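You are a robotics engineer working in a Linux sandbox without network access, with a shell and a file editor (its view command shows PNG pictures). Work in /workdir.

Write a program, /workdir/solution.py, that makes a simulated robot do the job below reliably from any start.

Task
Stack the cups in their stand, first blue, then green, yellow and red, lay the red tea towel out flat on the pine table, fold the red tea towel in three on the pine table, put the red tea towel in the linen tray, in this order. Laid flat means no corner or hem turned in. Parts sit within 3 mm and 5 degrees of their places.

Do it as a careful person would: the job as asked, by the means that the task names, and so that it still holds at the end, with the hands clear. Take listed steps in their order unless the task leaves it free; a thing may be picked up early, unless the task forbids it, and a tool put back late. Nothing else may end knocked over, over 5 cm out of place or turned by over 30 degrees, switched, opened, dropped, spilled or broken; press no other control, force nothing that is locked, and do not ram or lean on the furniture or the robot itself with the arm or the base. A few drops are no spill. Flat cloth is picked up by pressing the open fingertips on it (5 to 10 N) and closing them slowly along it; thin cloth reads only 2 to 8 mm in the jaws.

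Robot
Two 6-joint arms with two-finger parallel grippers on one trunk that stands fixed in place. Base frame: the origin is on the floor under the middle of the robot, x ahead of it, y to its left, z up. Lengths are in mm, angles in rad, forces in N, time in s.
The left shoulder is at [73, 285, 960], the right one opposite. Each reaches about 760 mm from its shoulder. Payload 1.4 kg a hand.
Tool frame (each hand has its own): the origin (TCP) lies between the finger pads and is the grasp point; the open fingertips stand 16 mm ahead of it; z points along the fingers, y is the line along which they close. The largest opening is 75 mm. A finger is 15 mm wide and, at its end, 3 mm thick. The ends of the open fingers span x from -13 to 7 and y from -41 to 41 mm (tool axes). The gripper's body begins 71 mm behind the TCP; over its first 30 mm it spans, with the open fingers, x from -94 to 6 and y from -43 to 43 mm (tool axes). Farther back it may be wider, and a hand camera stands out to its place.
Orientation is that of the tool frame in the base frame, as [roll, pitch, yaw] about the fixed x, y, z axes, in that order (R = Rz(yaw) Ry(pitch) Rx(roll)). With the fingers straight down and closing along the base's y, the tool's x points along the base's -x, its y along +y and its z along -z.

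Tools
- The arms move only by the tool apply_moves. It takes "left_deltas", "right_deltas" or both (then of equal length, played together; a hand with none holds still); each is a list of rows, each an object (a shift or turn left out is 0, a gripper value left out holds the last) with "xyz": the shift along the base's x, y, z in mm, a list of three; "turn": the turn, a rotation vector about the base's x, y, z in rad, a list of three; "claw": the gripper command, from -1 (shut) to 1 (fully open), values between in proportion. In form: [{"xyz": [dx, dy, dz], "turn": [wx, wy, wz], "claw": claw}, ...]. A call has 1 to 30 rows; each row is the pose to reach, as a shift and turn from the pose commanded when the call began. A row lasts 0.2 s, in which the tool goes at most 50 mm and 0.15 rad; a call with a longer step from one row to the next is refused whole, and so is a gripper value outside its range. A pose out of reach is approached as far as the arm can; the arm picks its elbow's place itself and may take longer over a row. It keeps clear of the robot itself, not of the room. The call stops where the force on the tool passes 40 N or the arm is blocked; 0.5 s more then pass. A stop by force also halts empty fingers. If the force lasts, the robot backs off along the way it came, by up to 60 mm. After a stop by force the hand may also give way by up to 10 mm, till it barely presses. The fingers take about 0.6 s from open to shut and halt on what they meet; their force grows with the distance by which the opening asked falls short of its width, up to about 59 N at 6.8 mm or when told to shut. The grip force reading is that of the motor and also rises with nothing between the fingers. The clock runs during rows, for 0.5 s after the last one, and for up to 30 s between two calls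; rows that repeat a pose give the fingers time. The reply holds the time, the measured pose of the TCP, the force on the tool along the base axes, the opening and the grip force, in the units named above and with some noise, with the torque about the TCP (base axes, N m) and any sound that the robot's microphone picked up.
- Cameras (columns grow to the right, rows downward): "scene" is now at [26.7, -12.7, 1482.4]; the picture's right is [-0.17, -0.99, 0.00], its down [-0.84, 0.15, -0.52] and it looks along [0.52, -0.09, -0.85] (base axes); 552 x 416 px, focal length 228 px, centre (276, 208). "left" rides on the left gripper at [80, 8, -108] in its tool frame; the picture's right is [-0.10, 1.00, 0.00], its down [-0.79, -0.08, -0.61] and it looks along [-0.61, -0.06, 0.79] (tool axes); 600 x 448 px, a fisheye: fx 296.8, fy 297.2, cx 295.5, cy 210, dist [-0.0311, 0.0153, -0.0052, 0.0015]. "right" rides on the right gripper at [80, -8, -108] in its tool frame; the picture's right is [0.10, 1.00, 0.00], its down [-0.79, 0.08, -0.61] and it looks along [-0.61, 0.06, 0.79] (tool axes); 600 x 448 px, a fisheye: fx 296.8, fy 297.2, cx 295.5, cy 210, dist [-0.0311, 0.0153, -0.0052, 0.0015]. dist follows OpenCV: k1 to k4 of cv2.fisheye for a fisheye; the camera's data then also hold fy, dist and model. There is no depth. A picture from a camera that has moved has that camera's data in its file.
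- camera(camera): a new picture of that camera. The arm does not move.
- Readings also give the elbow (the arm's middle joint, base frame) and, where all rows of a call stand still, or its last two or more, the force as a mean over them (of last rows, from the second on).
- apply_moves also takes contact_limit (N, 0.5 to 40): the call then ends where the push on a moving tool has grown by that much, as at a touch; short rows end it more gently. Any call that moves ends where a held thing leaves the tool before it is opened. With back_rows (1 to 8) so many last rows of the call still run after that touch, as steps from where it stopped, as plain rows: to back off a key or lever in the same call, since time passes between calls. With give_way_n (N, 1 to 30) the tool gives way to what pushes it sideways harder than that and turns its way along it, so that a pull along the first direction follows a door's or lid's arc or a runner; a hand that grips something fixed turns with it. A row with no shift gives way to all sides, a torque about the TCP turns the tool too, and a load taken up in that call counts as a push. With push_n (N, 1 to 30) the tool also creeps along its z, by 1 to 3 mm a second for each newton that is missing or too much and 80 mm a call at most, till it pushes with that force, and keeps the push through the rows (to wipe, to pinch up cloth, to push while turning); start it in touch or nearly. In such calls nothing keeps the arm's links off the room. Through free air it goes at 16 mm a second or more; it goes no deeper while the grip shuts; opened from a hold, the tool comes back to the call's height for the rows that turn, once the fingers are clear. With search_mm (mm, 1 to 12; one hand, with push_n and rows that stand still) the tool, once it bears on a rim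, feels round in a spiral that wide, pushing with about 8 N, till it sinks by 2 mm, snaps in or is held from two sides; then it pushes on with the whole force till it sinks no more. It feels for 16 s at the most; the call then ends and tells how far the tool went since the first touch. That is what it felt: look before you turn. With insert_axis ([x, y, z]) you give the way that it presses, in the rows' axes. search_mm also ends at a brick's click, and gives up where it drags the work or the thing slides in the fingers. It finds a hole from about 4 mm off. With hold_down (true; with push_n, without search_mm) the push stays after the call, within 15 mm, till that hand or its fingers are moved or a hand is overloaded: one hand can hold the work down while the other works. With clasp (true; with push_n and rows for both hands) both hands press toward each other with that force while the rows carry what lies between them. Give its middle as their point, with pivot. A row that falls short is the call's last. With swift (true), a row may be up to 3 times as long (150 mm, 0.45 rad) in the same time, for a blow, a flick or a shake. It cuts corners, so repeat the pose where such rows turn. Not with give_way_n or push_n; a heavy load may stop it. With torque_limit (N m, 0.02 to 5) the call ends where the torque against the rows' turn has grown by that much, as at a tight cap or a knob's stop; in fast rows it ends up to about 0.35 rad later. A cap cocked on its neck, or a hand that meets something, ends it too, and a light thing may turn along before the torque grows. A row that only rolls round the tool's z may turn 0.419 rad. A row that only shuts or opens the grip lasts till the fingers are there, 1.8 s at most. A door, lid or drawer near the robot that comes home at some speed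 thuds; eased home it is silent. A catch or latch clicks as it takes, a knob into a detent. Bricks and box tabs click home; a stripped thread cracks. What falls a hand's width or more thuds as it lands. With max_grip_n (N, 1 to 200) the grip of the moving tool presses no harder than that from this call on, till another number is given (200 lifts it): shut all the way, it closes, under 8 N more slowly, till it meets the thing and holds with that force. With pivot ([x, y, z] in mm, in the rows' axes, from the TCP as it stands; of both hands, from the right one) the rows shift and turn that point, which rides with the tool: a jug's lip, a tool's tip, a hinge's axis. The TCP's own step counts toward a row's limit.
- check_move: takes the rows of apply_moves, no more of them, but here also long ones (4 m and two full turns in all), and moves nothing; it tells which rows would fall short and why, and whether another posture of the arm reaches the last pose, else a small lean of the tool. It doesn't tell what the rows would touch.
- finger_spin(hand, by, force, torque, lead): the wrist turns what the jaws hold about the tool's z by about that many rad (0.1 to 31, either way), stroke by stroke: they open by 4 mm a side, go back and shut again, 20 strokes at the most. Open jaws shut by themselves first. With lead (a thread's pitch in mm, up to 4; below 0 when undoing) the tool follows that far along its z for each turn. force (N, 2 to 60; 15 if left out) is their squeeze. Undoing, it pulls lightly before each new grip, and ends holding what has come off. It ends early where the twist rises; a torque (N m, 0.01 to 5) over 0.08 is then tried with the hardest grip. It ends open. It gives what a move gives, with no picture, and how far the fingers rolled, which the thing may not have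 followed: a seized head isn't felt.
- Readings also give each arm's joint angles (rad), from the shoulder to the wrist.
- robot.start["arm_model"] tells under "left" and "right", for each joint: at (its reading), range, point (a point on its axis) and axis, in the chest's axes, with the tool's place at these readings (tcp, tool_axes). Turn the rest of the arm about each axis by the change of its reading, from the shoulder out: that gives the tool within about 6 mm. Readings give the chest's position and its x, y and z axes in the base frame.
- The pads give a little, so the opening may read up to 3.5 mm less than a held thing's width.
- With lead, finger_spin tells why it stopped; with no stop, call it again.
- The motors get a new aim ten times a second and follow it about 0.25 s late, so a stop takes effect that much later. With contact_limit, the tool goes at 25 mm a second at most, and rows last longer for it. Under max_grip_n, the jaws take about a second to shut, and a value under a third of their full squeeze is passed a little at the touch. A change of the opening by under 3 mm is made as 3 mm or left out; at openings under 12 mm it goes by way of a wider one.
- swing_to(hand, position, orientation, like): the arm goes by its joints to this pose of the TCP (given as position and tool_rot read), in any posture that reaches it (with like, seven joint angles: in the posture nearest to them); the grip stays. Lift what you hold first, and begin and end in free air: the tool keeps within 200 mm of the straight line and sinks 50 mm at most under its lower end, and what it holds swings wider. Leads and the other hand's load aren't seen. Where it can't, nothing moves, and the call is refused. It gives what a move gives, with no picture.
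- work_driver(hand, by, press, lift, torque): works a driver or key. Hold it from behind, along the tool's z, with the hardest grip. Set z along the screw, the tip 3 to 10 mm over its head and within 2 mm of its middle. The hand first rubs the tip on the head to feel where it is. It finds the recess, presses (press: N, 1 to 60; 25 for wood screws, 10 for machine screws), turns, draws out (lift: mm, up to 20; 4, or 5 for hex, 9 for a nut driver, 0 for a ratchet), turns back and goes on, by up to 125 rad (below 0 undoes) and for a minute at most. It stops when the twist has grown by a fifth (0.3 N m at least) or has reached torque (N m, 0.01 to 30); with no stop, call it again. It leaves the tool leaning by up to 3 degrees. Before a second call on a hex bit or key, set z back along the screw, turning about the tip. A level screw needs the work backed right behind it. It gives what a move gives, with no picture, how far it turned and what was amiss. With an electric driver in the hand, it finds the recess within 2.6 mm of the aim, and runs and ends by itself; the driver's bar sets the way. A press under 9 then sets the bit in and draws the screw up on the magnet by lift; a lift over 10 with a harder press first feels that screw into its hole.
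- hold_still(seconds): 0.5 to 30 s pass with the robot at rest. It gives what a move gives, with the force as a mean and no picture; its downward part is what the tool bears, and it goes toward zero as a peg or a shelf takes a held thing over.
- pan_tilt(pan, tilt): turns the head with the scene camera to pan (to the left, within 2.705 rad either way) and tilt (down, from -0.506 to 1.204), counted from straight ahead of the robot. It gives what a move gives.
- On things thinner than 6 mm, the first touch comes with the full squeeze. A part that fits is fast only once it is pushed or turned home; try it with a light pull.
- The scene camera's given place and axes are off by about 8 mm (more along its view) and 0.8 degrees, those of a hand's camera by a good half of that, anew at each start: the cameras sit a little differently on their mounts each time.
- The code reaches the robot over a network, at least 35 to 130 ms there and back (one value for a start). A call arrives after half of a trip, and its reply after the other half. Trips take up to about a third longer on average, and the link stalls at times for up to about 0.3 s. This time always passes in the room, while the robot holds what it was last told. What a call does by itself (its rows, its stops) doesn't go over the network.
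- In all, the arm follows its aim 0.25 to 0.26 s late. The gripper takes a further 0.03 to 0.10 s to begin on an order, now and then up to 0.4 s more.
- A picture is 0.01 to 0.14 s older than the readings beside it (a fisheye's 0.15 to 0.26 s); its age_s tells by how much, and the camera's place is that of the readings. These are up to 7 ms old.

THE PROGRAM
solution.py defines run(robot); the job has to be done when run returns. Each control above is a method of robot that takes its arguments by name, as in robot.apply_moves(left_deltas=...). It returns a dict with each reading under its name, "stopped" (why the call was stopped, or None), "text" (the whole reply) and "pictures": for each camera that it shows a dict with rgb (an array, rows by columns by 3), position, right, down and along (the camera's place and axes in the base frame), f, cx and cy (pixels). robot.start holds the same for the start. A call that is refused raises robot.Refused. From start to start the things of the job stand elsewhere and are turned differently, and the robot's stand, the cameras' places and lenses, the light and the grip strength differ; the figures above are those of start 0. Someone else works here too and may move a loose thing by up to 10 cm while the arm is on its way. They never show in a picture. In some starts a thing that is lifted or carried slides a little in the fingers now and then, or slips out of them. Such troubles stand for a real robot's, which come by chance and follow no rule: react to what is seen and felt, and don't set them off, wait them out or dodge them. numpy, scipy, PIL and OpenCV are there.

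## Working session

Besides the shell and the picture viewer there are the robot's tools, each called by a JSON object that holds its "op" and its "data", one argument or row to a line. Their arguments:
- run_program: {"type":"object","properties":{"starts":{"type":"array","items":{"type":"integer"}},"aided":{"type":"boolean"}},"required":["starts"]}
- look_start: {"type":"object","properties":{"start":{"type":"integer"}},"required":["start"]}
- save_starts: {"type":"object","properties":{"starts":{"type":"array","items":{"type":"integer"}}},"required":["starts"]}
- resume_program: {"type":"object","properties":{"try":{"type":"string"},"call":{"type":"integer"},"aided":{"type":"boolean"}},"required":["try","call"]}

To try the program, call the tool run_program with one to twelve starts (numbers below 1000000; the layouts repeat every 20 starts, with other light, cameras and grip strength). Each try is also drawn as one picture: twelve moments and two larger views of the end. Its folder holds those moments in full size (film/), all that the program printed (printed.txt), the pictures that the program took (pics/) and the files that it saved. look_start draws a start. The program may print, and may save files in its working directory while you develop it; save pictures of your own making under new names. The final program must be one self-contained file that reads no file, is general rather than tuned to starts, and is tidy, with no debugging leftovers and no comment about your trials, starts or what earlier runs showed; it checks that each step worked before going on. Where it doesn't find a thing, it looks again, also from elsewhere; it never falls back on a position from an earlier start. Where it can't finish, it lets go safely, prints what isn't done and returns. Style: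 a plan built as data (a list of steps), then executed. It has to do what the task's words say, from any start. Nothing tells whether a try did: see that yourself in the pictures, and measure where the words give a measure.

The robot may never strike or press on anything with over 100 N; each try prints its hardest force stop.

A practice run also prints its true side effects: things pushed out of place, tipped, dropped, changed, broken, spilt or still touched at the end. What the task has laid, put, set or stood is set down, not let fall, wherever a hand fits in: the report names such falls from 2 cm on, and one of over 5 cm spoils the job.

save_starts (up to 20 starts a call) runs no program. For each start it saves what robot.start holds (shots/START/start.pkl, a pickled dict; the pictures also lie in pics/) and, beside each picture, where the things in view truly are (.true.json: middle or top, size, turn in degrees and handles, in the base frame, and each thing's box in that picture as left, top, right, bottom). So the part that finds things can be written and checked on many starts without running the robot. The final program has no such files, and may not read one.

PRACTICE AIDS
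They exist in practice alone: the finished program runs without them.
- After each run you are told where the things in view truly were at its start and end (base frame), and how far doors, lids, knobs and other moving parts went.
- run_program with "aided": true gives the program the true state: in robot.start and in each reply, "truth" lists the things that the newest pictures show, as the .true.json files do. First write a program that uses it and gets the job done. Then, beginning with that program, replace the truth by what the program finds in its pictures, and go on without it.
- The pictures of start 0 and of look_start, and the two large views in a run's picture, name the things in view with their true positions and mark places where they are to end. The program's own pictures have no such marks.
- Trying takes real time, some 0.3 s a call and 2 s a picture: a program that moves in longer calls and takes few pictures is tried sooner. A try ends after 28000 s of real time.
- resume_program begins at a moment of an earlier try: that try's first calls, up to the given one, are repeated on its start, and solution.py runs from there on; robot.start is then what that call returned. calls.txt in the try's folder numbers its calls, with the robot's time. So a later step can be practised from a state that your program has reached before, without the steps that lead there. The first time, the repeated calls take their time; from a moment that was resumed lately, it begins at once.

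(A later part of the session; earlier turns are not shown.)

{"op": "run_program", "data": {
  "starts": [242,244,246,247,249,250,251,253,254,256,257,259]
}}

```text
start 242: the program ran to its end; ended at 2604 s after 1123 calls; force stops 0; side effects: none; picture: runs/053_start242/film.png
truly, at the start (base frame, mm): wire cup stand middle [507.0, -183.0, 815.0], turned 107.0 degrees; stacking cup middle [319.0, -455.0, 771.0], turned 127.0 degrees; stacking cup middle [600.0, -392.0, 763.0], turned -85.0 degrees; stacking cup middle [423.0, -471.0, 771.0], turned 23.0 degrees; stacking cup middle [335.0, -236.0, 763.0], turned 112.0 degrees; red tea towel middle [495.0, -53.0, 759.0], its own corners [[491.0, 53.0, 741.0], [442.0, -93.0, 742.0], [469.0, -147.0, 761.0], [581.0, -10.0, 741.0]], 19% lying open; pine table top [514.0, -20.0, 740.0], turned -90.0 degrees; linen tray top [480.0, 345.0, 746.0], turned -90.0 degrees; draining board middle [385.0, -407.0, 744.0], turned -94.0 degrees; linen tray middle [480.0, 345.0, 757.0], turned -90.0 degrees
truly, at the end (base frame, mm): wire cup stand middle [509.0, -180.0, 815.0], turned 103.0 degrees; stacking cup middle [500.0, -182.0, 769.0], turned -166.0 degrees; stacking cup middle [501.0, -182.0, 808.0], turned -164.0 degrees; stacking cup middle [501.0, -182.0, 847.0], turned -164.0 degrees; stacking cup middle [501.0, -183.0, 886.0], turned -172.0 degrees; red tea towel middle [535.0, 53.0, 743.0], its own corners [[292.0, 158.0, 741.0], [690.0, 162.0, 748.0], [723.0, -26.0, 741.0], [349.0, -129.0, 741.0]], 93% lying open; pine table top [514.0, -20.0, 740.0], turned -90.0 degrees; linen tray top [480.0, 347.0, 746.0], turned -89.0 degrees; draining board middle [385.0, -407.0, 744.0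], turned -94.0 degrees; linen tray middle [480.0, 347.0, 757.0], turned -89.0 degrees
truly, parts that move: door lever turns from 0 (shut) to 40 (open) degrees: -0 at the start, -0 to -0 on the way, -0 at the end
Trying again: the green cup is not where it was
Trying again: the hands were stopped on their way
Trying again: the towel is not where it was
Trying again: the towel is not where it was
Trying again: there is no room to wipe
Trying again: the right hand cannot reach [773. -54. 751.]
Trying again: the right hand cannot reach [773. -63. 750.]
Trying again: the fingers do not catch the towel
Could not lay the towel out flat: the towel does not lie flat
Not done: lay the towel out flat; fold the towel in three; put the towel in the tray

start 244: the program ran to its end; ended at 885 s after 411 calls; force stops 0; side effects: none; picture: runs/053_start244/film.png
truly, at the start (base frame, mm): wire cup stand middle [653.0, -339.0, 815.0], turned 175.0 degrees; stacking cup middle [337.0, -196.0, 763.0], turned 143.0 degrees; stacking cup middle [446.0, -375.0, 771.0], turned 102.0 degrees; stacking cup middle [488.0, -266.0, 766.0], turned 36.0 degrees; stacking cup middle [353.0, -466.0, 771.0], turned -88.0 degrees; red tea towel middle [476.0, -12.0, 760.0], its own corners [[496.0, 87.0, 741.0], [420.0, -32.0, 741.0], [436.0, -106.0, 757.0], [564.0, 36.0, 741.0]], 20% lying open; pine table top [514.0, -20.0, 740.0], turned -90.0 degrees; linen tray top [480.0, 345.0, 746.0], turned -90.0 degrees; draining board middle [388.0, -377.0, 744.0], turned -91.0 degrees; linen tray middle [480.0, 345.0, 757.0], turned -90.0 degrees
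truly, at the end (base frame, mm): wire cup stand middle [651.0, -339.0, 815.0], turned 175.0 degrees; stacking cup middle [642.0, -338.0, 769.0], turned 175.0 degrees; stacking cup middle [643.0, -338.0, 808.0], turned 176.0 degrees; stacking cup middle [645.0, -338.0, 847.0], turned 176.0 degrees; stacking cup middle [645.0, -338.0, 886.0], turned 173.0 degrees; red tea towel middle [479.0, 347.0, 751.0], its own corners [[618.0, 296.0, 762.0], [625.0, 399.0, 755.0], [341.0, 426.0, 747.0], [334.0, 292.0, 769.0]], 34% lying open; pine table top [514.0, -20.0, 740.0], turned -90.0 degrees; linen tray top [480.0, 345.0, 746.0], turned -90.0 degrees; draining board middle [388.0, -377.0, 744.0], turned -91.0 degrees; linen tray middle [480.0, 345.0, 757.0], turned -90.0 degrees
truly, parts that move: door lever turns from 0 (shut) to 40 (open) degrees: -0 at the start, -0 to -0 on the way, -0 at the end
Trying again: the right hand was stopped on its way
Trying again: the green cup is not where it was
The job is done.

start 246: the program ran to its end; ended at 1693 s after 735 calls; force stops 0; side effects: none; picture: runs/053_start246/film.png
truly, at the start (base frame, mm): wire cup stand middle [649.0, -268.0, 815.0], turned 66.0 degrees; stacking cup middle [502.0, -448.0, 769.0], turned -170.0 degrees; stacking cup middle [476.0, -196.0, 763.0], turned -94.0 degrees; stacking cup middle [365.0, -250.0, 763.0], turned 12.0 degrees; stacking cup middle [327.0, -461.0, 771.0], turned -47.0 degrees; red tea towel middle [455.0, 44.0, 759.0], its own corners [[442.0, 134.0, 741.0], [408.0, -15.0, 741.0], [466.0, -57.0, 771.0], [538.0, 122.0, 741.0]], 23% lying open; pine table top [514.0, -20.0, 740.0], turned -90.0 degrees; linen tray top [480.0, 345.0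, 746.0], turned -90.0 degrees; draining board middle [394.0, -392.0, 744.0], turned -84.0 degrees; linen tray middle [480.0, 345.0, 757.0], turned -90.0 degrees
truly, at the end (base frame, mm): wire cup stand middle [646.0, -269.0, 815.0], turned 65.0 degrees; stacking cup middle [638.0, -266.0, 769.0], turned 155.0 degrees; stacking cup middle [638.0, -266.0, 808.0], turned 156.0 degrees; stacking cup middle [638.0, -267.0, 847.0], turned 156.0 degrees; stacking cup middle [639.0, -267.0, 891.0], turned 155.0 degrees; red tea towel middle [476.0, 347.0, 752.0], its own corners [[614.0, 285.0, 779.0], [630.0, 378.0, 749.0], [341.0, 431.0, 750.0], [349.0, 289.0, 763.0]], 33% lying open; pine table top [514.0, -20.0, 740.0], turned -90.0 degrees; linen tray top [480.0, 345.0, 746.0], turned -90.0 degrees; draining board middle [394.0, -392.0, 744.0], turned -84.0 degrees; linen tray middle [480.0, 345.0, 757.0], turned -90.0 degrees
truly, parts that move: door lever turns from 0 (shut) to 40 (open) degrees: -0 at the start, -0 to -0 on the way, -0 at the end
Trying again: the red cup is not seen on its seat
The job is done.

start 247: the program ran to its end; ended at 670 s after 310 calls; force stops 0; side effects: none; picture: runs/053_start247/film.png
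truly, at the start (base frame, mm): wire cup stand middle [619.0, -316.0, 815.0], turned -160.0 degrees; stacking cup middle [458.0, -422.0, 766.0], turned -70.0 degrees; stacking cup middle [285.0, -241.0, 771.0], turned -52.0 degrees; stacking cup middle [344.0, -433.0, 769.0], turned 43.0 degrees; stacking cup middle [559.0, -122.0, 763.0], turned 108.0 degrees; red tea towel middle [441.0, -3.0, 759.0], its own corners [[476.0, 97.0, 741.0], [379.0, -28.0, 742.0], [389.0, -88.0, 752.0], [526.0, 7.0, 742.0]], 18% lying open; pine table top [465.0, 30.0, 740.0], turned -90.0 degrees; linen tray top [430.0, 395.0, 746.0], turned -90.0 degrees; draining board middle [345.0, -325.0, 744.0], turned -90.0 degrees; linen tray middle [430.0, 395.0, 757.0], turned -90.0 degrees
truly, at the end (base frame, mm): wire cup stand middle [619.0, -317.0, 815.0], turned -159.0 degrees; stacking cup middle [610.0, -320.0, 769.0], turned -161.0 degrees; stacking cup middle [609.0, -320.0, 808.0], turned -159.0 degrees; stacking cup middle [610.0, -320.0, 847.0], turned -159.0 degrees; stacking cup middle [609.0, -320.0, 886.0], turned -159.0 degrees; red tea towel middle [438.0, 403.0, 749.0], its own corners [[582.0, 488.0, 762.0], [581.0, 340.0, 767.0], [290.0, 318.0, 750.0], [291.0, 475.0, 747.0]], 36% lying open; pine table top [465.0, 30.0, 740.0], turned -90.0 degrees; linen tray top [430.0, 395.0, 746.0], turned -90.0 degrees; draining board middle [345.0, -325.0, 744.0], turned -90.0 degrees; linen tray middle [430.0, 395.0, 757.0], turned -90.0 degrees
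truly, parts that move: door lever turns from 0 (shut) to 40 (open) degrees: -0 at the start, -0 to -0 on the way, -0 at the end
The job is done.

start 249: the program ran to its end; ended at 786 s after 360 calls; force stops 0; side effects: none; picture: runs/053_start249/film.png
truly, at the start (base frame, mm): wire cup stand middle [539.0, -207.0, 815.0], turned -79.0 degrees; stacking cup middle [617.0, -365.0, 763.0], turned -149.0 degrees; stacking cup middle [279.0, -212.0, 763.0], turned -41.0 degrees; stacking cup middle [371.0, -215.0, 766.0], turned 134.0 degrees; stacking cup middle [294.0, -393.0, 771.0], turned 155.0 degrees; red tea towel middle [443.0, -34.0, 761.0], its own corners [[472.0, 60.0, 741.0], [373.0, -61.0, 742.0], [386.0, -118.0, 759.0], [523.0, -18.0, 741.0]], 21% lying open; pine table top [465.0, 30.0, 740.0], turned -90.0 degrees; linen tray top [430.0, 395.0, 746.0], turned -90.0 degrees; draining board middle [344.0, -333.0, 744.0], turned -84.0 degrees; linen tray middle [430.0, 395.0, 757.0], turned -90.0 degrees
truly, at the end (base frame, mm): wire cup stand middle [533.0, -204.0, 815.0], turned -70.0 degrees; stacking cup middle [525.0, -207.0, 769.0], turned -160.0 degrees; stacking cup middle [523.0, -207.0, 808.0], turned -160.0 degrees; stacking cup middle [522.0, -207.0, 847.0], turned -167.0 degrees; stacking cup middle [522.0, -206.0, 886.0], turned -166.0 degrees; red tea towel middle [421.0, 399.0, 751.0], its own corners [[582.0, 468.0, 747.0], [550.0, 341.0, 756.0], [275.0, 355.0, 758.0], [287.0, 474.0, 751.0]], 35% lying open; pine table top [465.0, 30.0, 740.0], turned -90.0 degrees; linen tray top [430.0, 395.0, 746.0], turned -90.0 degrees; draining board middle [344.0, -333.0, 744.0], turned -84.0 degrees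; linen tray middle [430.0, 395.0, 757.0], turned -90.0 degrees
truly, parts that move: door lever turns from 0 (shut) to 40 (open) degrees: -0 at the start, -0 to -0 on the way, -0 at the end
The job is done.

start 250: the program ran to its end; ended at 759 s after 337 calls; force stops 0; side effects: none; picture: runs/053_start250/film.png
truly, at the start (base frame, mm): wire cup stand middle [608.0, -219.0, 815.0], turned -148.0 degrees; stacking cup middle [590.0, -329.0, 763.0], turned -1.0 degrees; stacking cup middle [262.0, -282.0, 771.0], turned -129.0 degrees; stacking cup middle [493.0, -161.0, 763.0], turned 162.0 degrees; stacking cup middle [258.0, -383.0, 771.0], turned -170.0 degrees; red tea towel middle [467.0, 40.0, 758.0], its own corners [[482.0, 140.0, 741.0], [410.0, 10.0, 741.0], [428.0, -46.0, 759.0], [552.0, 83.0, 742.0]], 18% lying open; pine table top [465.0, 30.0, 740.0], turned -90.0 degrees; linen tray top [430.0, 395.0, 746.0], turned -90.0 degrees; draining board middle [336.0, -333.0, 744.0], turned -88.0 degrees
truly, at the end (base frame, mm): wire cup stand middle [607.0, -219.0, 815.0], turned -148.0 degrees; stacking cup middle [599.0, -224.0, 769.0], turned -148.0 degrees; stacking cup middle [598.0, -224.0, 808.0], turned -148.0 degrees; stacking cup middle [600.0, -224.0, 847.0], turned -148.0 degrees; stacking cup middle [599.0, -224.0, 886.0], turned -148.0 degrees; red tea towel middle [419.0, 390.0, 751.0], its own corners [[562.0, 334.0, 770.0], [576.0, 449.0, 747.0], [282.0, 472.0, 747.0], [280.0, 327.0, 759.0]], 34% lying open; pine table top [465.0, 30.0, 740.0], turned -90.0 degrees; linen tray top [426.0, 396.0, 746.0], turned -90.0 degrees; draining board middle [336.0, -333.0, 744.0], turned -88.0 degrees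; linen tray middle [426.0, 396.0, 757.0], turned -90.0 degrees
truly, parts that move: door lever turns from 0 (shut) to 40 (open) degrees: -0 at the start, -0 to -0 on the way, -0 at the end
The job is done.

start 251: the program ran to its end; ended at 1889 s after 782 calls; force stops 1, the hardest at 40 N; side effects: none; picture: runs/053_start251/film.png
truly, at the start (base frame, mm): wire cup stand middle [675.0, -100.0, 815.0], turned 167.0 degrees; stacking cup middle [679.0, -258.0, 763.0], turned 97.0 degrees; stacking cup middle [577.0, -351.0, 763.0], turned 8.0 degrees; stacking cup middle [503.0, -226.0, 771.0], turned 22.0 degrees; stacking cup middle [372.0, -207.0, 771.0], turned 22.0 degrees; red tea towel middle [480.0, 133.0, 758.0], its own corners [[474.0, 227.0, 741.0], [431.0, 89.0, 742.0], [471.0, 36.0, 758.0], [564.0, 210.0, 742.0]], 21% lying open; pine table top [515.0, 80.0, 740.0], turned -90.0 degrees; linen tray top [480.0, 445.0, 746.0], turned -90.0 degrees; draining board middle [418.0, -288.0, 744.0], turned -112.0 degrees; linen tray middle [480.0, 445.0, 757.0], turned -90.0 degrees
truly, at the end (base frame, mm): wire cup stand middle [664.0, -101.0, 815.0], turned 173.0 degrees; stacking cup middle [653.0, -100.0, 769.0], turned 167.0 degrees; stacking cup middle [655.0, -100.0, 808.0], turned 168.0 degrees; stacking cup middle [655.0, -102.0, 847.0], turned 170.0 degrees; stacking cup middle [655.0, -102.0, 886.0], turned 173.0 degrees; red tea towel middle [479.0, 445.0, 752.0], its own corners [[386.0, 524.0, 747.0], [350.0, 380.0, 747.0], [614.0, 384.0, 747.0], [609.0, 511.0, 766.0]], 34% lying open; pine table top [515.0, 80.0, 740.0], turned -90.0 degrees; linen tray top [480.0, 445.0, 746.0], turned -90.0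 degrees; linen tray middle [480.0, 445.0, 757.0], turned -90.0 degrees; draining board middle [418.0, -288.0, 744.0], turned -112.0 degrees
truly, parts that move: door lever turns from 0 (shut) to 40 (open) degrees: -0 at the start, -0 to -0 on the way, -0 at the end
Trying again: the green cup is not where it was
The job is done.

start 253: the program ran to its end; ended at 2605 s after 1139 calls; force stops 0; side effects: none; picture: runs/053_start253/film.png
truly, at the start (base frame, mm): wire cup stand middle [613.0, -238.0, 815.0], turned 66.0 degrees; stacking cup middle [478.0, -339.0, 771.0], turned -104.0 degrees; stacking cup middle [368.0, -303.0, 771.0], turned 18.0 degrees; stacking cup middle [442.0, -195.0, 763.0], turned 138.0 degrees; stacking cup middle [388.0, -487.0, 767.0], turned -165.0 degrees; red tea towel middle [517.0, 10.0, 759.0], its own corners [[528.0, 118.0, 741.0], [457.0, -12.0, 742.0], [483.0, -83.0, 755.0], [610.0, 30.0, 741.0]], 20% lying open; linen tray top [530.0, 345.0, 746.0], turned -90.0 degrees; draining board middle [445.0, -375.0, 744.0], turned -90.0 degrees
truly, at the end (base frame, mm): wire cup stand middle [613.0, -238.0, 815.0], turned 66.0 degrees; stacking cup middle [604.0, -233.0, 769.0], turned 157.0 degrees; stacking cup middle [605.0, -232.0, 808.0], turned 156.0 degrees; stacking cup middle [604.0, -232.0, 847.0], turned 155.0 degrees; stacking cup middle [602.0, -232.0, 886.0], turned 155.0 degrees; red tea towel middle [379.0, 62.0, 746.0], its own corners [[431.0, -53.0, 744.0], [507.0, -71.0, 760.0], [537.0, 166.0, 747.0], [384.0, 165.0, 746.0]], 45% lying open; pine table top [564.0, -20.0, 740.0], turned -90.0 degrees; linen tray top [530.0, 347.0, 746.0], turned -90.0 degrees;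 draining board middle [445.0, -375.0, 744.0], turned -90.0 degrees; linen tray middle [530.0, 347.0, 757.0], turned -90.0 degrees; door middle [-50.0, 772.0, 999.0], turned to 0.0 degrees (shut 0.0, open 100.0)
truly, parts that move: door lever turns from 0 (shut) to 40 (open) degrees: -0 at the start, -0 to -0 on the way, -0 at the end; door turns from 0 (shut) to 100 (open) degrees: 0 at the start, 0 to 0 on the way, 0 at the end
Trying again: the blue cup is not where it was
Trying again: the towel is not where it was
Trying again: the left hand cannot reach [560. -31. 776.]
Trying again: the left hand has no room to pinch
Trying again: there is no room to wipe
Trying again: the left hand cannot reach [825. 212. 754.]
Trying again: the left hand has no room to pinch
Trying again: the fingers do not catch the towel
Trying again: the left hand cannot reach [819. 190. 753.]
Trying again: there is no room to wipe
Trying again: there is no room to wipe
Could not lay the towel out flat: the towel does not lie flat
Not done: lay the towel out flat; fold the towel in three; put the towel in the tray

start 254: the program ran to its end; ended at 1453 s after 710 calls; force stops 0; side effects: none; picture: runs/053_start254/film.png
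truly, at the start (base frame, mm): wire cup stand middle [601.0, -275.0, 815.0], turned -165.0 degrees; stacking cup middle [469.0, -226.0, 763.0], turned 143.0 degrees; stacking cup middle [324.0, -215.0, 763.0], turned -77.0 degrees; stacking cup middle [525.0, -447.0, 763.0], turned -63.0 degrees; stacking cup middle [325.0, -499.0, 771.0], turned -4.0 degrees; red tea towel middle [497.0, -79.0, 759.0], its own corners [[498.0, 27.0, 741.0], [441.0, -117.0, 742.0], [472.0, -172.0, 762.0], [583.0, -54.0, 742.0]], 19% lying open; pine table top [464.0, -70.0, 740.0], turned -90.0 degrees; linen tray top [430.0, 295.0, 746.0], turned -90.0 degrees; draining board middle [339.0, -426.0, 744.0], turned -93.0 degrees; linen tray middle [430.0, 295.0, 757.0], turned -90.0 degrees
truly, at the end (base frame, mm): wire cup stand middle [595.0, -283.0, 815.0], turned -153.0 degrees; stacking cup middle [587.0, -288.0, 769.0], turned -152.0 degrees; stacking cup middle [588.0, -288.0, 808.0], turned -150.0 degrees; stacking cup middle [589.0, -288.0, 847.0], turned -151.0 degrees; stacking cup middle [589.0, -288.0, 886.0], turned -151.0 degrees; red tea towel middle [418.0, 292.0, 752.0], its own corners [[569.0, 231.0, 765.0], [560.0, 373.0, 748.0], [291.0, 358.0, 747.0], [285.0, 226.0, 747.0]], 32% lying open; pine table top [464.0, -70.0, 740.0], turned -90.0 degrees; linen tray top [430.0, 295.0, 746.0], turned -90.0 degrees; draining board middle [339.0, -426.0, 744.0], turned -93.0 degrees; linen tray middle [430.0, 295.0, 757.0], turned -90.0 degrees
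truly, parts that move: door lever turns from 0 (shut) to 40 (open) degrees: -0 at the start, -0 to -0 on the way, -0 at the end
Trying again: the right hand was stopped on its way
Trying again: the blue cup has slipped in the fingers
Trying again: the right hand was stopped on its way
Trying again: the left hand cannot reach [711. 140. 749.]
The job is done.

start 256: the program ran to its end; ended at 1299 s after 579 calls; force stops 0; side effects: none; picture: runs/053_start256/film.png
truly, at the start (base frame, mm): wire cup stand middle [527.0, -200.0, 815.0], turned -34.0 degrees; stacking cup middle [570.0, -445.0, 763.0], turned 174.0 degrees; stacking cup middle [327.0, -292.0, 771.0], turned 33.0 degrees; stacking cup middle [600.0, -325.0, 763.0], turned 151.0 degrees; stacking cup middle [332.0, -505.0, 767.0], turned -5.0 degrees; red tea towel middle [522.0, -39.0, 759.0], its own corners [[515.0, 51.0, 741.0], [475.0, -89.0, 741.0], [523.0, -140.0, 755.0], [576.0, 18.0, 741.0]], 21% lying open; linen tray top [480.0, 345.0, 746.0], turned -90.0 degrees; draining board middle [400.0, -387.0, 744.0], turned -90.0 degrees; linen tray middle [480.0, 345.0, 757.0], turned -90.0 degrees
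truly, at the end (base frame, mm): wire cup stand middle [530.0, -198.0, 815.0], turned -36.0 degrees; stacking cup middle [526.0, -207.0, 769.0], turned -117.0 degrees; stacking cup middle [525.0, -206.0, 808.0], turned -125.0 degrees; stacking cup middle [525.0, -205.0, 847.0], turned -123.0 degrees; stacking cup middle [526.0, -204.0, 886.0], turned -123.0 degrees; red tea towel middle [474.0, 357.0, 751.0], its own corners [[615.0, 438.0, 747.0], [628.0, 308.0, 755.0], [343.0, 270.0, 763.0], [338.0, 409.0, 747.0]], 34% lying open; pine table top [514.0, -20.0, 740.0], turned -90.0 degrees; linen tray top [480.0, 345.0, 746.0], turned -90.0 degrees; draining board middle [400.0, -387.0, 744.0], turned -90.0 degrees; linen tray middle [480.0, 345.0, 757.0], turned -90.0 degrees
truly, parts that move: door lever turns from 0 (shut) to 40 (open) degrees: -0 at the start, -0 to -0 on the way, -0 at the end
Trying again: the blue cup is not where it was
Trying again: the fingers do not catch the towel
Trying again: there is no room to wipe
Trying again: there is no room to wipe
The job is done.

start 257: the program ran to its end; ended at 1036 s after 456 calls; force stops 0; side effects: none; picture: runs/053_start257/film.png
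truly, at the start (base frame, mm): wire cup stand middle [572.0, -366.0, 815.0], turned 50.0 degrees; stacking cup middle [357.0, -244.0, 763.0], turned -12.0 degrees; stacking cup middle [496.0, -586.0, 767.0], turned -140.0 degrees; stacking cup middle [445.0, -342.0, 763.0], turned 159.0 degrees; stacking cup middle [295.0, -563.0, 769.0], turned 34.0 degrees; red tea towel middle [518.0, -160.0, 757.0], its own corners [[542.0, -67.0, 741.0], [457.0, -188.0, 741.0], [475.0, -255.0, 762.0], [599.0, -106.0, 741.0]], 21% lying open; linen tray top [480.0, 245.0, 746.0], turned -90.0 degrees; draining board middle [395.0, -475.0, 744.0], turned -90.0 degrees; linen tray middle [480.0, 245.0, 757.0], turned -90.0 degrees
truly, at the end (base frame, mm): wire cup stand middle [573.0, -366.0, 815.0], turned 50.0 degrees; stacking cup middle [566.0, -360.0, 769.0], turned 141.0 degrees; stacking cup middle [565.0, -360.0, 808.0], turned 140.0 degrees; stacking cup middle [566.0, -361.0, 847.0], turned 140.0 degrees; stacking cup middle [565.0, -361.0, 886.0], turned 140.0 degrees; red tea towel middle [452.0, 239.0, 754.0], its own corners [[384.0, 326.0, 747.0], [359.0, 179.0, 750.0], [590.0, 184.0, 770.0], [603.0, 304.0, 759.0]], 31% lying open; pine table top [514.0, -120.0, 740.0], turned -90.0 degrees; linen tray top [480.0, 245.0, 746.0], turned -90.0 degrees; draining board middle [395.0, -475.0, 744.0], turned -90.0 degrees; linen tray middle [480.0, 245.0, 757.0], turned -90.0 degrees; door middle [-100.0, 672.0, 999.0], turned to 0.0 degrees (shut 0.0, open 100.0)
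truly, parts that move: door lever turns from 0 (shut) to 40 (open) degrees: -0 at the start, -0 to -0 on the way, -0 at the end; door turns from 0 (shut) to 100 (open) degrees: 0 at the start, 0 to 0 on the way, 0 at the end
The job is done.

start 259: the program ran to its end; ended at 683 s after 314 calls; force stops 0; side effects: none; picture: runs/053_start259/film.png
truly, at the start (base frame, mm): wire cup stand middle [723.0, -147.0, 815.0], turned -68.0 degrees; stacking cup middle [439.0, -391.0, 766.0], turned -61.0 degrees; stacking cup middle [372.0, -240.0, 771.0], turned -7.0 degrees; stacking cup middle [465.0, -195.0, 771.0], turned 91.0 degrees; stacking cup middle [333.0, -349.0, 767.0], turned 117.0 degrees; red tea towel middle [563.0, -15.0, 760.0], its own corners [[623.0, 65.0, 741.0], [501.0, -11.0, 741.0], [490.0, -76.0, 756.0], [671.0, -4.0, 741.0]], 23% lying open; pine table top [565.0, 30.0, 740.0], turned -90.0 degrees; linen tray top [530.0, 395.0, 746.0], turned -90.0 degrees; draining board middle [440.0, -273.0, 744.0], turned -91.0 degrees
truly, at the end (base frame, mm): wire cup stand middle [721.0, -148.0, 815.0], turned -68.0 degrees; stacking cup middle [713.0, -152.0, 769.0], turned -158.0 degrees; stacking cup middle [714.0, -152.0, 808.0], turned -158.0 degrees; stacking cup middle [713.0, -151.0, 847.0], turned -158.0 degrees; stacking cup middle [713.0, -150.0, 886.0], turned -160.0 degrees; red tea towel middle [526.0, 403.0, 750.0], its own corners [[680.0, 479.0, 747.0], [674.0, 353.0, 756.0], [387.0, 320.0, 747.0], [445.0, 439.0, 747.0]], 34% lying open; pine table top [565.0, 30.0, 740.0], turned -90.0 degrees; linen tray top [530.0, 395.0, 746.0], turned -90.0 degrees; draining board middle [440.0, -273.0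, 744.0], turned -91.0 degrees; linen tray middle [530.0, 395.0, 757.0], turned -90.0 degrees
truly, parts that move: door lever turns from 0 (shut) to 40 (open) degrees: -0 at the start, -0 to -0 on the way, -0 at the end
The job is done.
```

```bash
cd /workdir && python3 dev/verify.py 053 flat 244 246 247 249 250 251 254 256 257 259 && python3 dev/verify.py 053 fold 244 246 247 249 250 251 254 256 257 259 && python3 dev/verify.py 053 tray 244 246 247 249 250 251 254 256 257 259
```

```text
(no output)
```

View /workdir/view/flat.png

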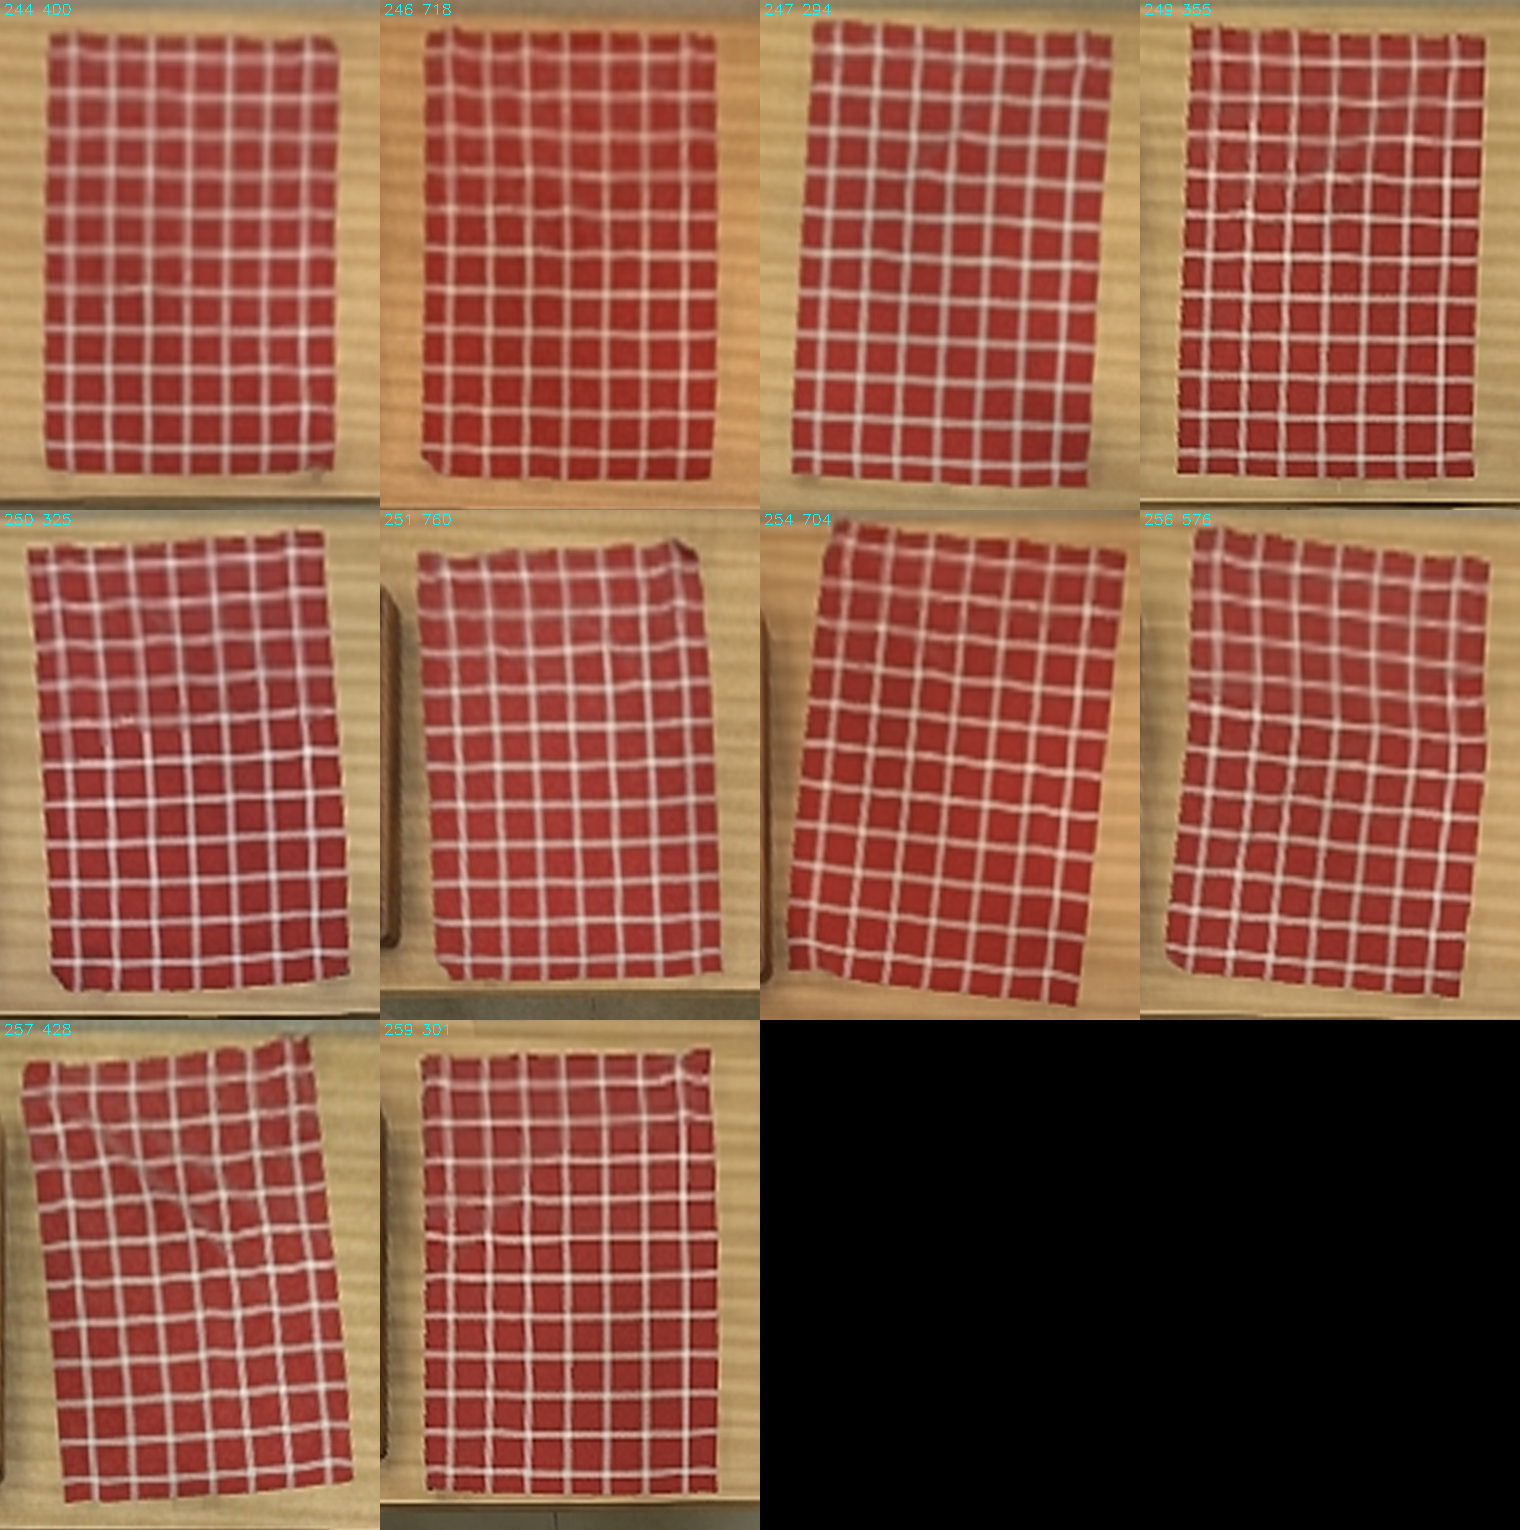

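View /workdir/view/fold.png

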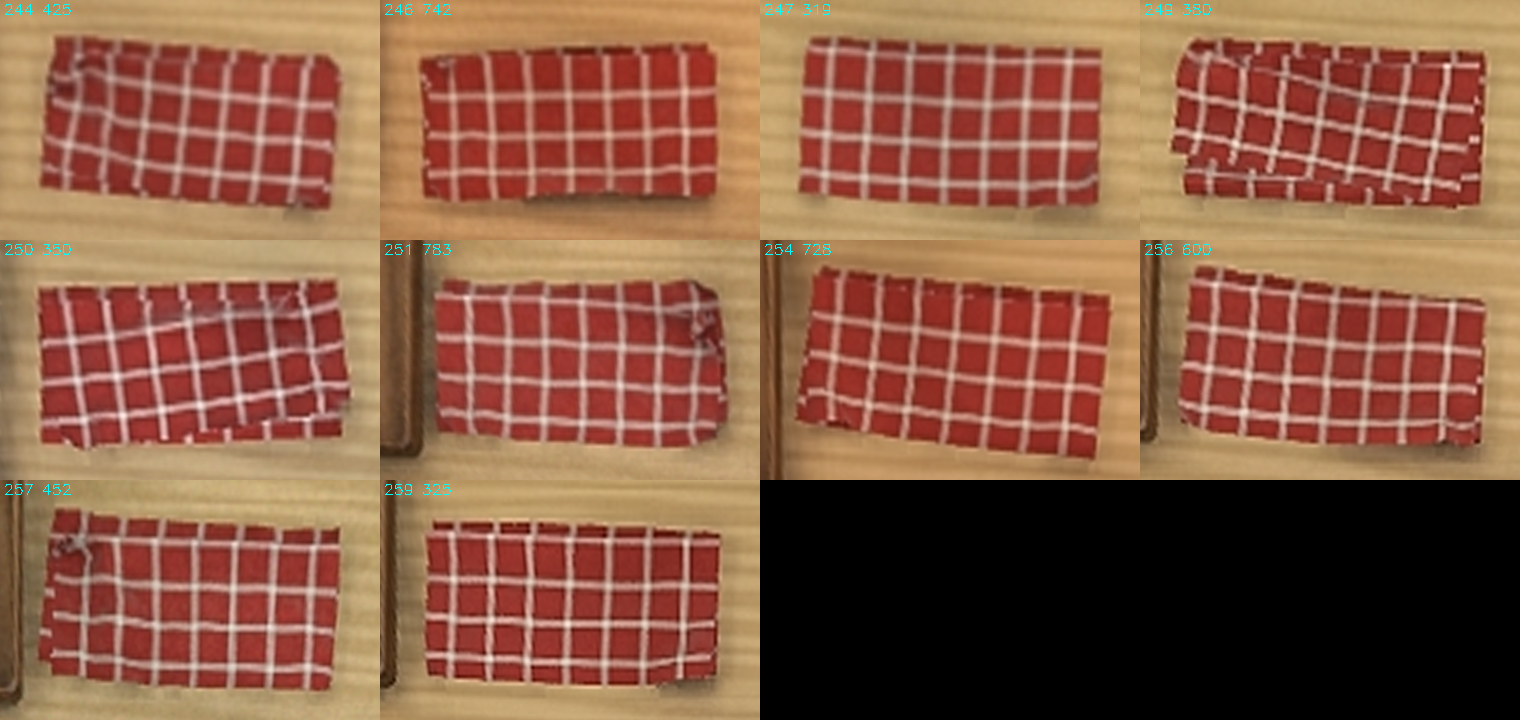

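View /workdir/view/tray.png

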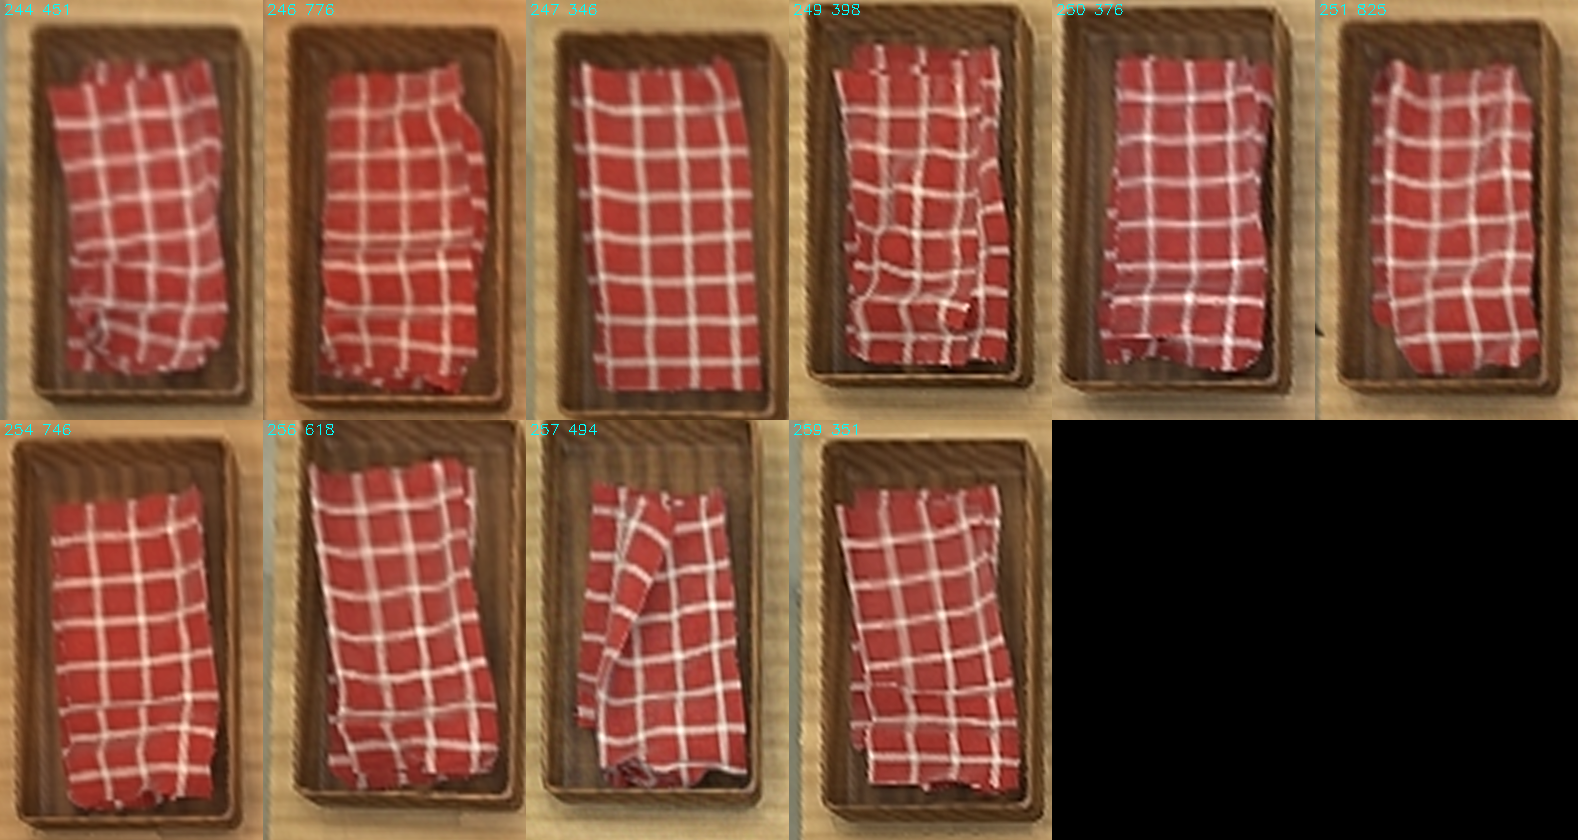

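```bash
cd /workdir && grep -n "not seen on its seat" -B75 -A50 src/h_cups.py | cut -c1-170; python3 - <<'E'
import glob,os,cv2,numpy as np
d='runs/053_start246'
P=sorted(glob.glob(d+'/pics/*.png'),key=lambda p:int(os.path.basename(p).split('_')[0]))
print(' '.join(os.path.basename(p)[:-4].replace('_scene','s').replace('_left','l').replace('_right','r') for p in P[:130]))
E
sed -n '100,260p' runs/053_start246/calls.txt | awk '{printf "%s:%s%s ",$1,$2,substr($4,1,1)}'
```

```text
298-            depth, turn = depth / 2 if abs(depth) > 5 or not sharp else 0.0, 0.0
299-        self.shift_stand(gap, [depth, aside, 0], turn)
300-
301-    def shift_stand(self, gap, shift, turn):
302-        self.room.stand = Body(self.room.seat(gap, 0).world(shift), rot_z(self.room.stand.yaw + turn))
303-
304-    def lookout(self, gap):
305-        """A pose from which the other hand's camera sees the pile's sides between the wires,
306-        as near and as square to the gap as it can; or None."""
307-        room, hand = self.room, OTHER[self.hand]
308-        seat, heights, low = room.seat(gap, self.next_seat - 20), room.heights((), 16.0), room.heights({"stand"}, 4.0)
309-        busy = self.worker.body_points(self.hand, self.arm.solve(pose_on(room.seat(gap, HOVER), HANDLE_GRIP)), hand_points(20.0))
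310-        sights = sorted((distance / np.sin(turn) ** 2 + height / 2, distance, seat.yaw + np.pi - turn, height)
311-                        for distance, turn, height in product(range(260, 660, 30), deg([114, 66, 125, 55, 45, 35]), (160, 220, 280)))
312-        for (_, distance, way, height), lean, toe in product(sights, deg([35, 50, 62]), deg([22, -22])):
313-            axes, camera = tool(way + toe, lean), at_height(seat.position - distance * heading(way), TABLE_Z + height)
314-            pose = camera - axes @ CAMERA_PLACE, axes
315-            if (unit(seat.position - camera) @ axes @ CAMERA_ALONG > np.cos(deg(37))
316-                    and room.clearance(low, np.linspace(camera, seat.position + 25 * UP, 40)) > 0
317-                    and self.worker.fits(hand, pose, heights, hand_points(20.0), 10.0)
318-                    and cdist(carried(pose, hand_points(20.0)[::4]), busy[::4]).min() > 70):
319-                return pose
320-        return None
321-
322-    def over(self, gap, grip, height, back=0.0):
323-        """The hand's pose with the cup at a height on the stand's axis, or drawn back from there."""
324-        seat = self.room.seat(gap, height)
325-        return shifted(pose_on(seat, grip), back * seat.axes[:, 0])
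326-
327-    def centre(self, gap, sharp):
328-        """Brings the held cup right over the stand; returns the grip in which it really lies."""
329-        for doubt in (9.0, 6.0, 3.0):
330-            view = self.rig.look(self.hand)
331-            held = self.see_held(view)
332-            self.see_stand(view, held, gap, doubt, sharp)
333-            grip = grip_of(held, view.tool)
334-            self.rig.move(self.hand, self.over(gap, grip, HOVER), step=8.0)
335-            if length(self.room.seat(gap, 0).local(held.position)[:2]) < 3.5:
336-                break
337-        return grip
338-
339-    def sink(self, gap, grip, height):
340-        """Comes down on a height between the wires, again and again till friction leaves the cup on the axis."""
341-        for rise in (25, 14, 14, 14):
342-            moved = self.rig.move(self.hand, self.over(gap, grip, height + rise), self.over(gap, grip, height), step=7.0)
343-            miss = self.room.seat(gap, height).local(body_in(self.arm.pose, grip).position)
344-            trace("lower", height, miss, self.arm.force)
345-            if not moved or max(length(miss[:2]), miss[2]) > 7.5 or self.arm.opening < HANDLE_WIDTHS[0]:
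346-                self.rig.move(self.hand, self.over(gap, grip, HOVER + 10), step=9.0, free=False)
347-                raise Slip("the cup does not go into the stand")
348-            if length(miss[:2]) < 0.9:
349-                return
350-
351-    def align(self, gap, grip):
352-        """Corrects the stand's distance by what the other hand's camera shows; returns how far off it was."""
353-        view, cups = self.rig.look(OTHER[self.hand]), {**self.room.pile(), self.held[0]: body_in(self.arm.pose, grip)}
354-        view.clear = clear_of(view, [carried(self.arm.pose, part) for part in gripper_parts(self.arm.opening)[:5]])
355-        shift, turn = stand_from_side(view, self.room.seat(gap, 0), cups) or (0.0, 0.0)
356-        trust = 0.9 if abs(shift) > 2.5 or not self.room.stacked else 0.55
357-        self.shift_stand(gap, [trust * np.clip(shift, -6, 6), 0, 0], np.clip(turn, -0.06, 0.06) / 2)
358-        return abs(shift)
359-
360-    def release(self, gap, grip):
361-        """Lets the cup down on its seat, and looks whether it sits level there."""
362-        colour, seat = self.held[0], self.next_seat
363-        self.rig.move(self.hand, self.over(gap, grip, seat + 3), step=4.0, free=False)
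364-        trace("lower", seat + 3, self.room.seat(gap, seat + 3).local(body_in(self.arm.pose, grip).position), self.arm.force)
365-        self.held = None
366-        self.worker.grip(self.hand, claw_for(RELEASE_OPENING))
367-        self.rig.move(self.hand, self.over(gap, grip, seat + 3, HANDLE_BACK),
368-                      self.over(gap, grip, seat + 60, HANDLE_BACK + 20), step=12.0)
369-        view = self.rig.look(self.hand)
370-        lean, clearness = mouth_lean(self.room.seat(gap, seat), view)
371-        trace("LEAN", colour, np.degrees(lean), clearness)
372-        if clearness < 0.6:
373:            raise Slip("the %s cup is not seen on its seat" % colour)
374-        return length(lean - SEATED_LEAN) < deg(3.2)
375-
376-    def insert(self, gap):
377-        """Lowers the held cup between the wires on to its seat. One that perches is taken up again."""
378-        (colour, grip, _), seat = self.held, self.next_seat
379-        self.worker.travel(self.hand, self.over(gap, grip, HOVER + 10), without={colour}, load=load_of(grip))
380-        lookout = self.lookout(gap)
381-        trace("LOOKOUT", lookout and lookout[0])
382-        if lookout:
383-            self.worker.travel(OTHER[self.hand], lookout, -0.9)
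384-        for tries_left in range(3, -1, -1):
385-            grip = self.centre(gap, bool(lookout))
386-            self.sink(gap, grip, seat + 16)
387-            for _ in range(3 if lookout else 0):
388-                off = self.align(gap, grip)
389-                self.sink(gap, grip, seat + 16)
390-                if off < 1.8:
391-                    break
392-            if self.release(gap, grip) or not tries_left:
393-                break
394-            self.rig.move(self.hand, self.over(gap, grip, seat + 5, HANDLE_BACK), self.over(gap, grip, seat + 5), step=9.0)
395-            self.shut(colour, (grip[0], HANDLE_GRIP[1]), HANDLE_WIDTHS)
396-            self.rig.move(self.hand, self.over(gap, grip, HOVER + 10), step=9.0, free=False)
397-        self.rig.move(self.hand, self.over(gap, grip, HOVER + 10, HANDLE_BACK + 20), step=20.0, claw=1.0)
398-        self.room.stacked[colour] = gap
399-        del self.room.cups[colour]
400-
401-    def advance(self, colour):
402-        """Does the next thing that brings this cup into the stand."""
403-        gap = self.choose_gap(colour)
404-        blocking = self.in_the_way(gap, colour)
405-        name = "towel" if "towel" in blocking else (blocking + [colour])[0]
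406-        trace("ADVANCE", colour, gap, blocking)
407-        if name != "towel":
408-            self.look_over(name)
409-        cup, move = self.room.cups[colour], name != "towel" and self.plan_move(name, gap)
410-        safer = move and self.edge_risk(move[1].position) < self.edge_risk(cup.position) - 40
411-        if name == colour and not safer and self.handle_free(cup, self.room.heights({colour})):
412-            self.take_handle(colour)
413-            self.insert(gap)
414-        elif move:
415-            self.move_cup(name, *move)
416-        else:
417-            self.make_room(name, gap)
418-
419-    def make_room(self, name, gap):
420-        """Moves a cup that stands close to the named thing or, without one, the towel."""
421-        cups = self.room.cups
422-        for colour in cups if name in cups else ():
423-            if colour != name and length(cups[colour].position - cups[name].position) < 110:
000s 000l 000r 003l 004r 007l 008r 010l 011r 014l 015r 017l 018r 021l 022r 024l 025r 028l 029r 031l 032r 033s 034s 037r 047r 050s 053r 055r 058r 066r 069s 072r 074r 082r 084r 089l 092l 099r 103s 105r 107r 117r 124l 133r 137s 139r 148r 152s 154r 156r 165r 171l 180r 183s 185r 193r 195s 197r 199r 206r 209l 214l 222r 228l 229r 231l 232r 234l 235r 237l 238r 240l 241r 243l 244r 245s 246s 261s 263r 273s 275l 292s 307s 309r 318s 320l 335s 337r 353s 355l 372s 387s 389r 397s 399l 417s 431s 433r 441s 443l 458s 472s 474r 482s 484l 500s 522s 524r 532s 534l 549s 551l 552r 567s 569l 570r 586s 588r 595s 603s 605l 612s 613s 615l 616r 634s 636l 637r 653s 655l
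100:207.1a 101:209.1a 102:211.2a 103:211.3c 104:214.3a 105:216.3a 106:218.4a 107:220.4a 108:222.0a 109:223.4a 110:226.1a 111:226.2c 112:228.4a 113:234.0a 114:234.1c 115:238.8a 116:238.9c 117:240.8a 118:241.8a 119:244.3a 120:251.0a 121:252.6a 122:254.0a 123:255.9a 124:256.0c 125:262.8a 126:266.1a 127:266.2c 128:271.6a 129:271.8c 130:274.1a 131:274.2c 132:275.9a 133:276.9a 134:277.9a 135:280.7a 136:282.2a 137:286.2a 138:291.8a 139:291.9c 140:293.6a 141:296.5a 142:298.5a 143:300.5a 144:300.6c 145:303.8a 146:305.8a 147:307.8a 148:309.8a 149:311.4a 150:312.9a 151:315.5a 152:315.8c 153:317.5a 154:323.1a 155:323.2c 156:329.5a 157:329.6c 158:331.4a 159:333.6a 160:340.3a 161:342.0a 162:343.4a 163:345.2a 164:345.3c 165:348.9a 166:349.1c 167:354.7a 168:354.8c 169:357.1a 170:357.2c 171:358.9a 172:361.7a 173:363.1a 174:367.9a 175:373.5a 176:373.6c 177:375.4a 178:377.2a 179:377.3c 180:380.4a 181:382.4a 182:384.5a 183:386.5a 184:386.6c 185:389.7a 186:391.8a 187:393.8a 188:395.4a 189:396.8a 190:399.4a 191:399.6c 192:401.5a 193:403.5a 194:409.1a 195:411.8a 196:411.9c 197:412.1c 198:414.8a 199:414.9c 200:415.1c 201:418.9a 202:419.0c 203:419.2c 204:422.9a 205:422.9c 206:423.1c 207:425.0a 208:425.1c 209:425.3c 210:427.5a 211:427.6c 212:427.8c 213:427.9c 214:438.7c 215:444.3a 216:445.6a 217:447.2a 218:448.6a 219:450.8a 220:452.1a 221:456.7a 222:460.6a 223:462.6a 224:468.4a 225:469.6a 226:471.5a 227:476.0a 228:476.2c 229:481.9a 230:482.1c 231:483.3a 232:485.0a 233:486.7a 234:488.0a 235:489.6a 236:496.8a 237:497.6a 238:503.3a 239:503.4c 240:507.3a 241:507.4c 242:508.7a 243:510.4a 244:511.8a 245:517.5a 246:518.7a 247:523.5a 248:524.5a 249:525.6a 250:526.8a 251:527.9a 252:535.3a 253:536.9a 254:542.9a 255:544.8a 256:549.0a 257:549.1c 258:553.8a 259:555.0a 260:556.6a 
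```

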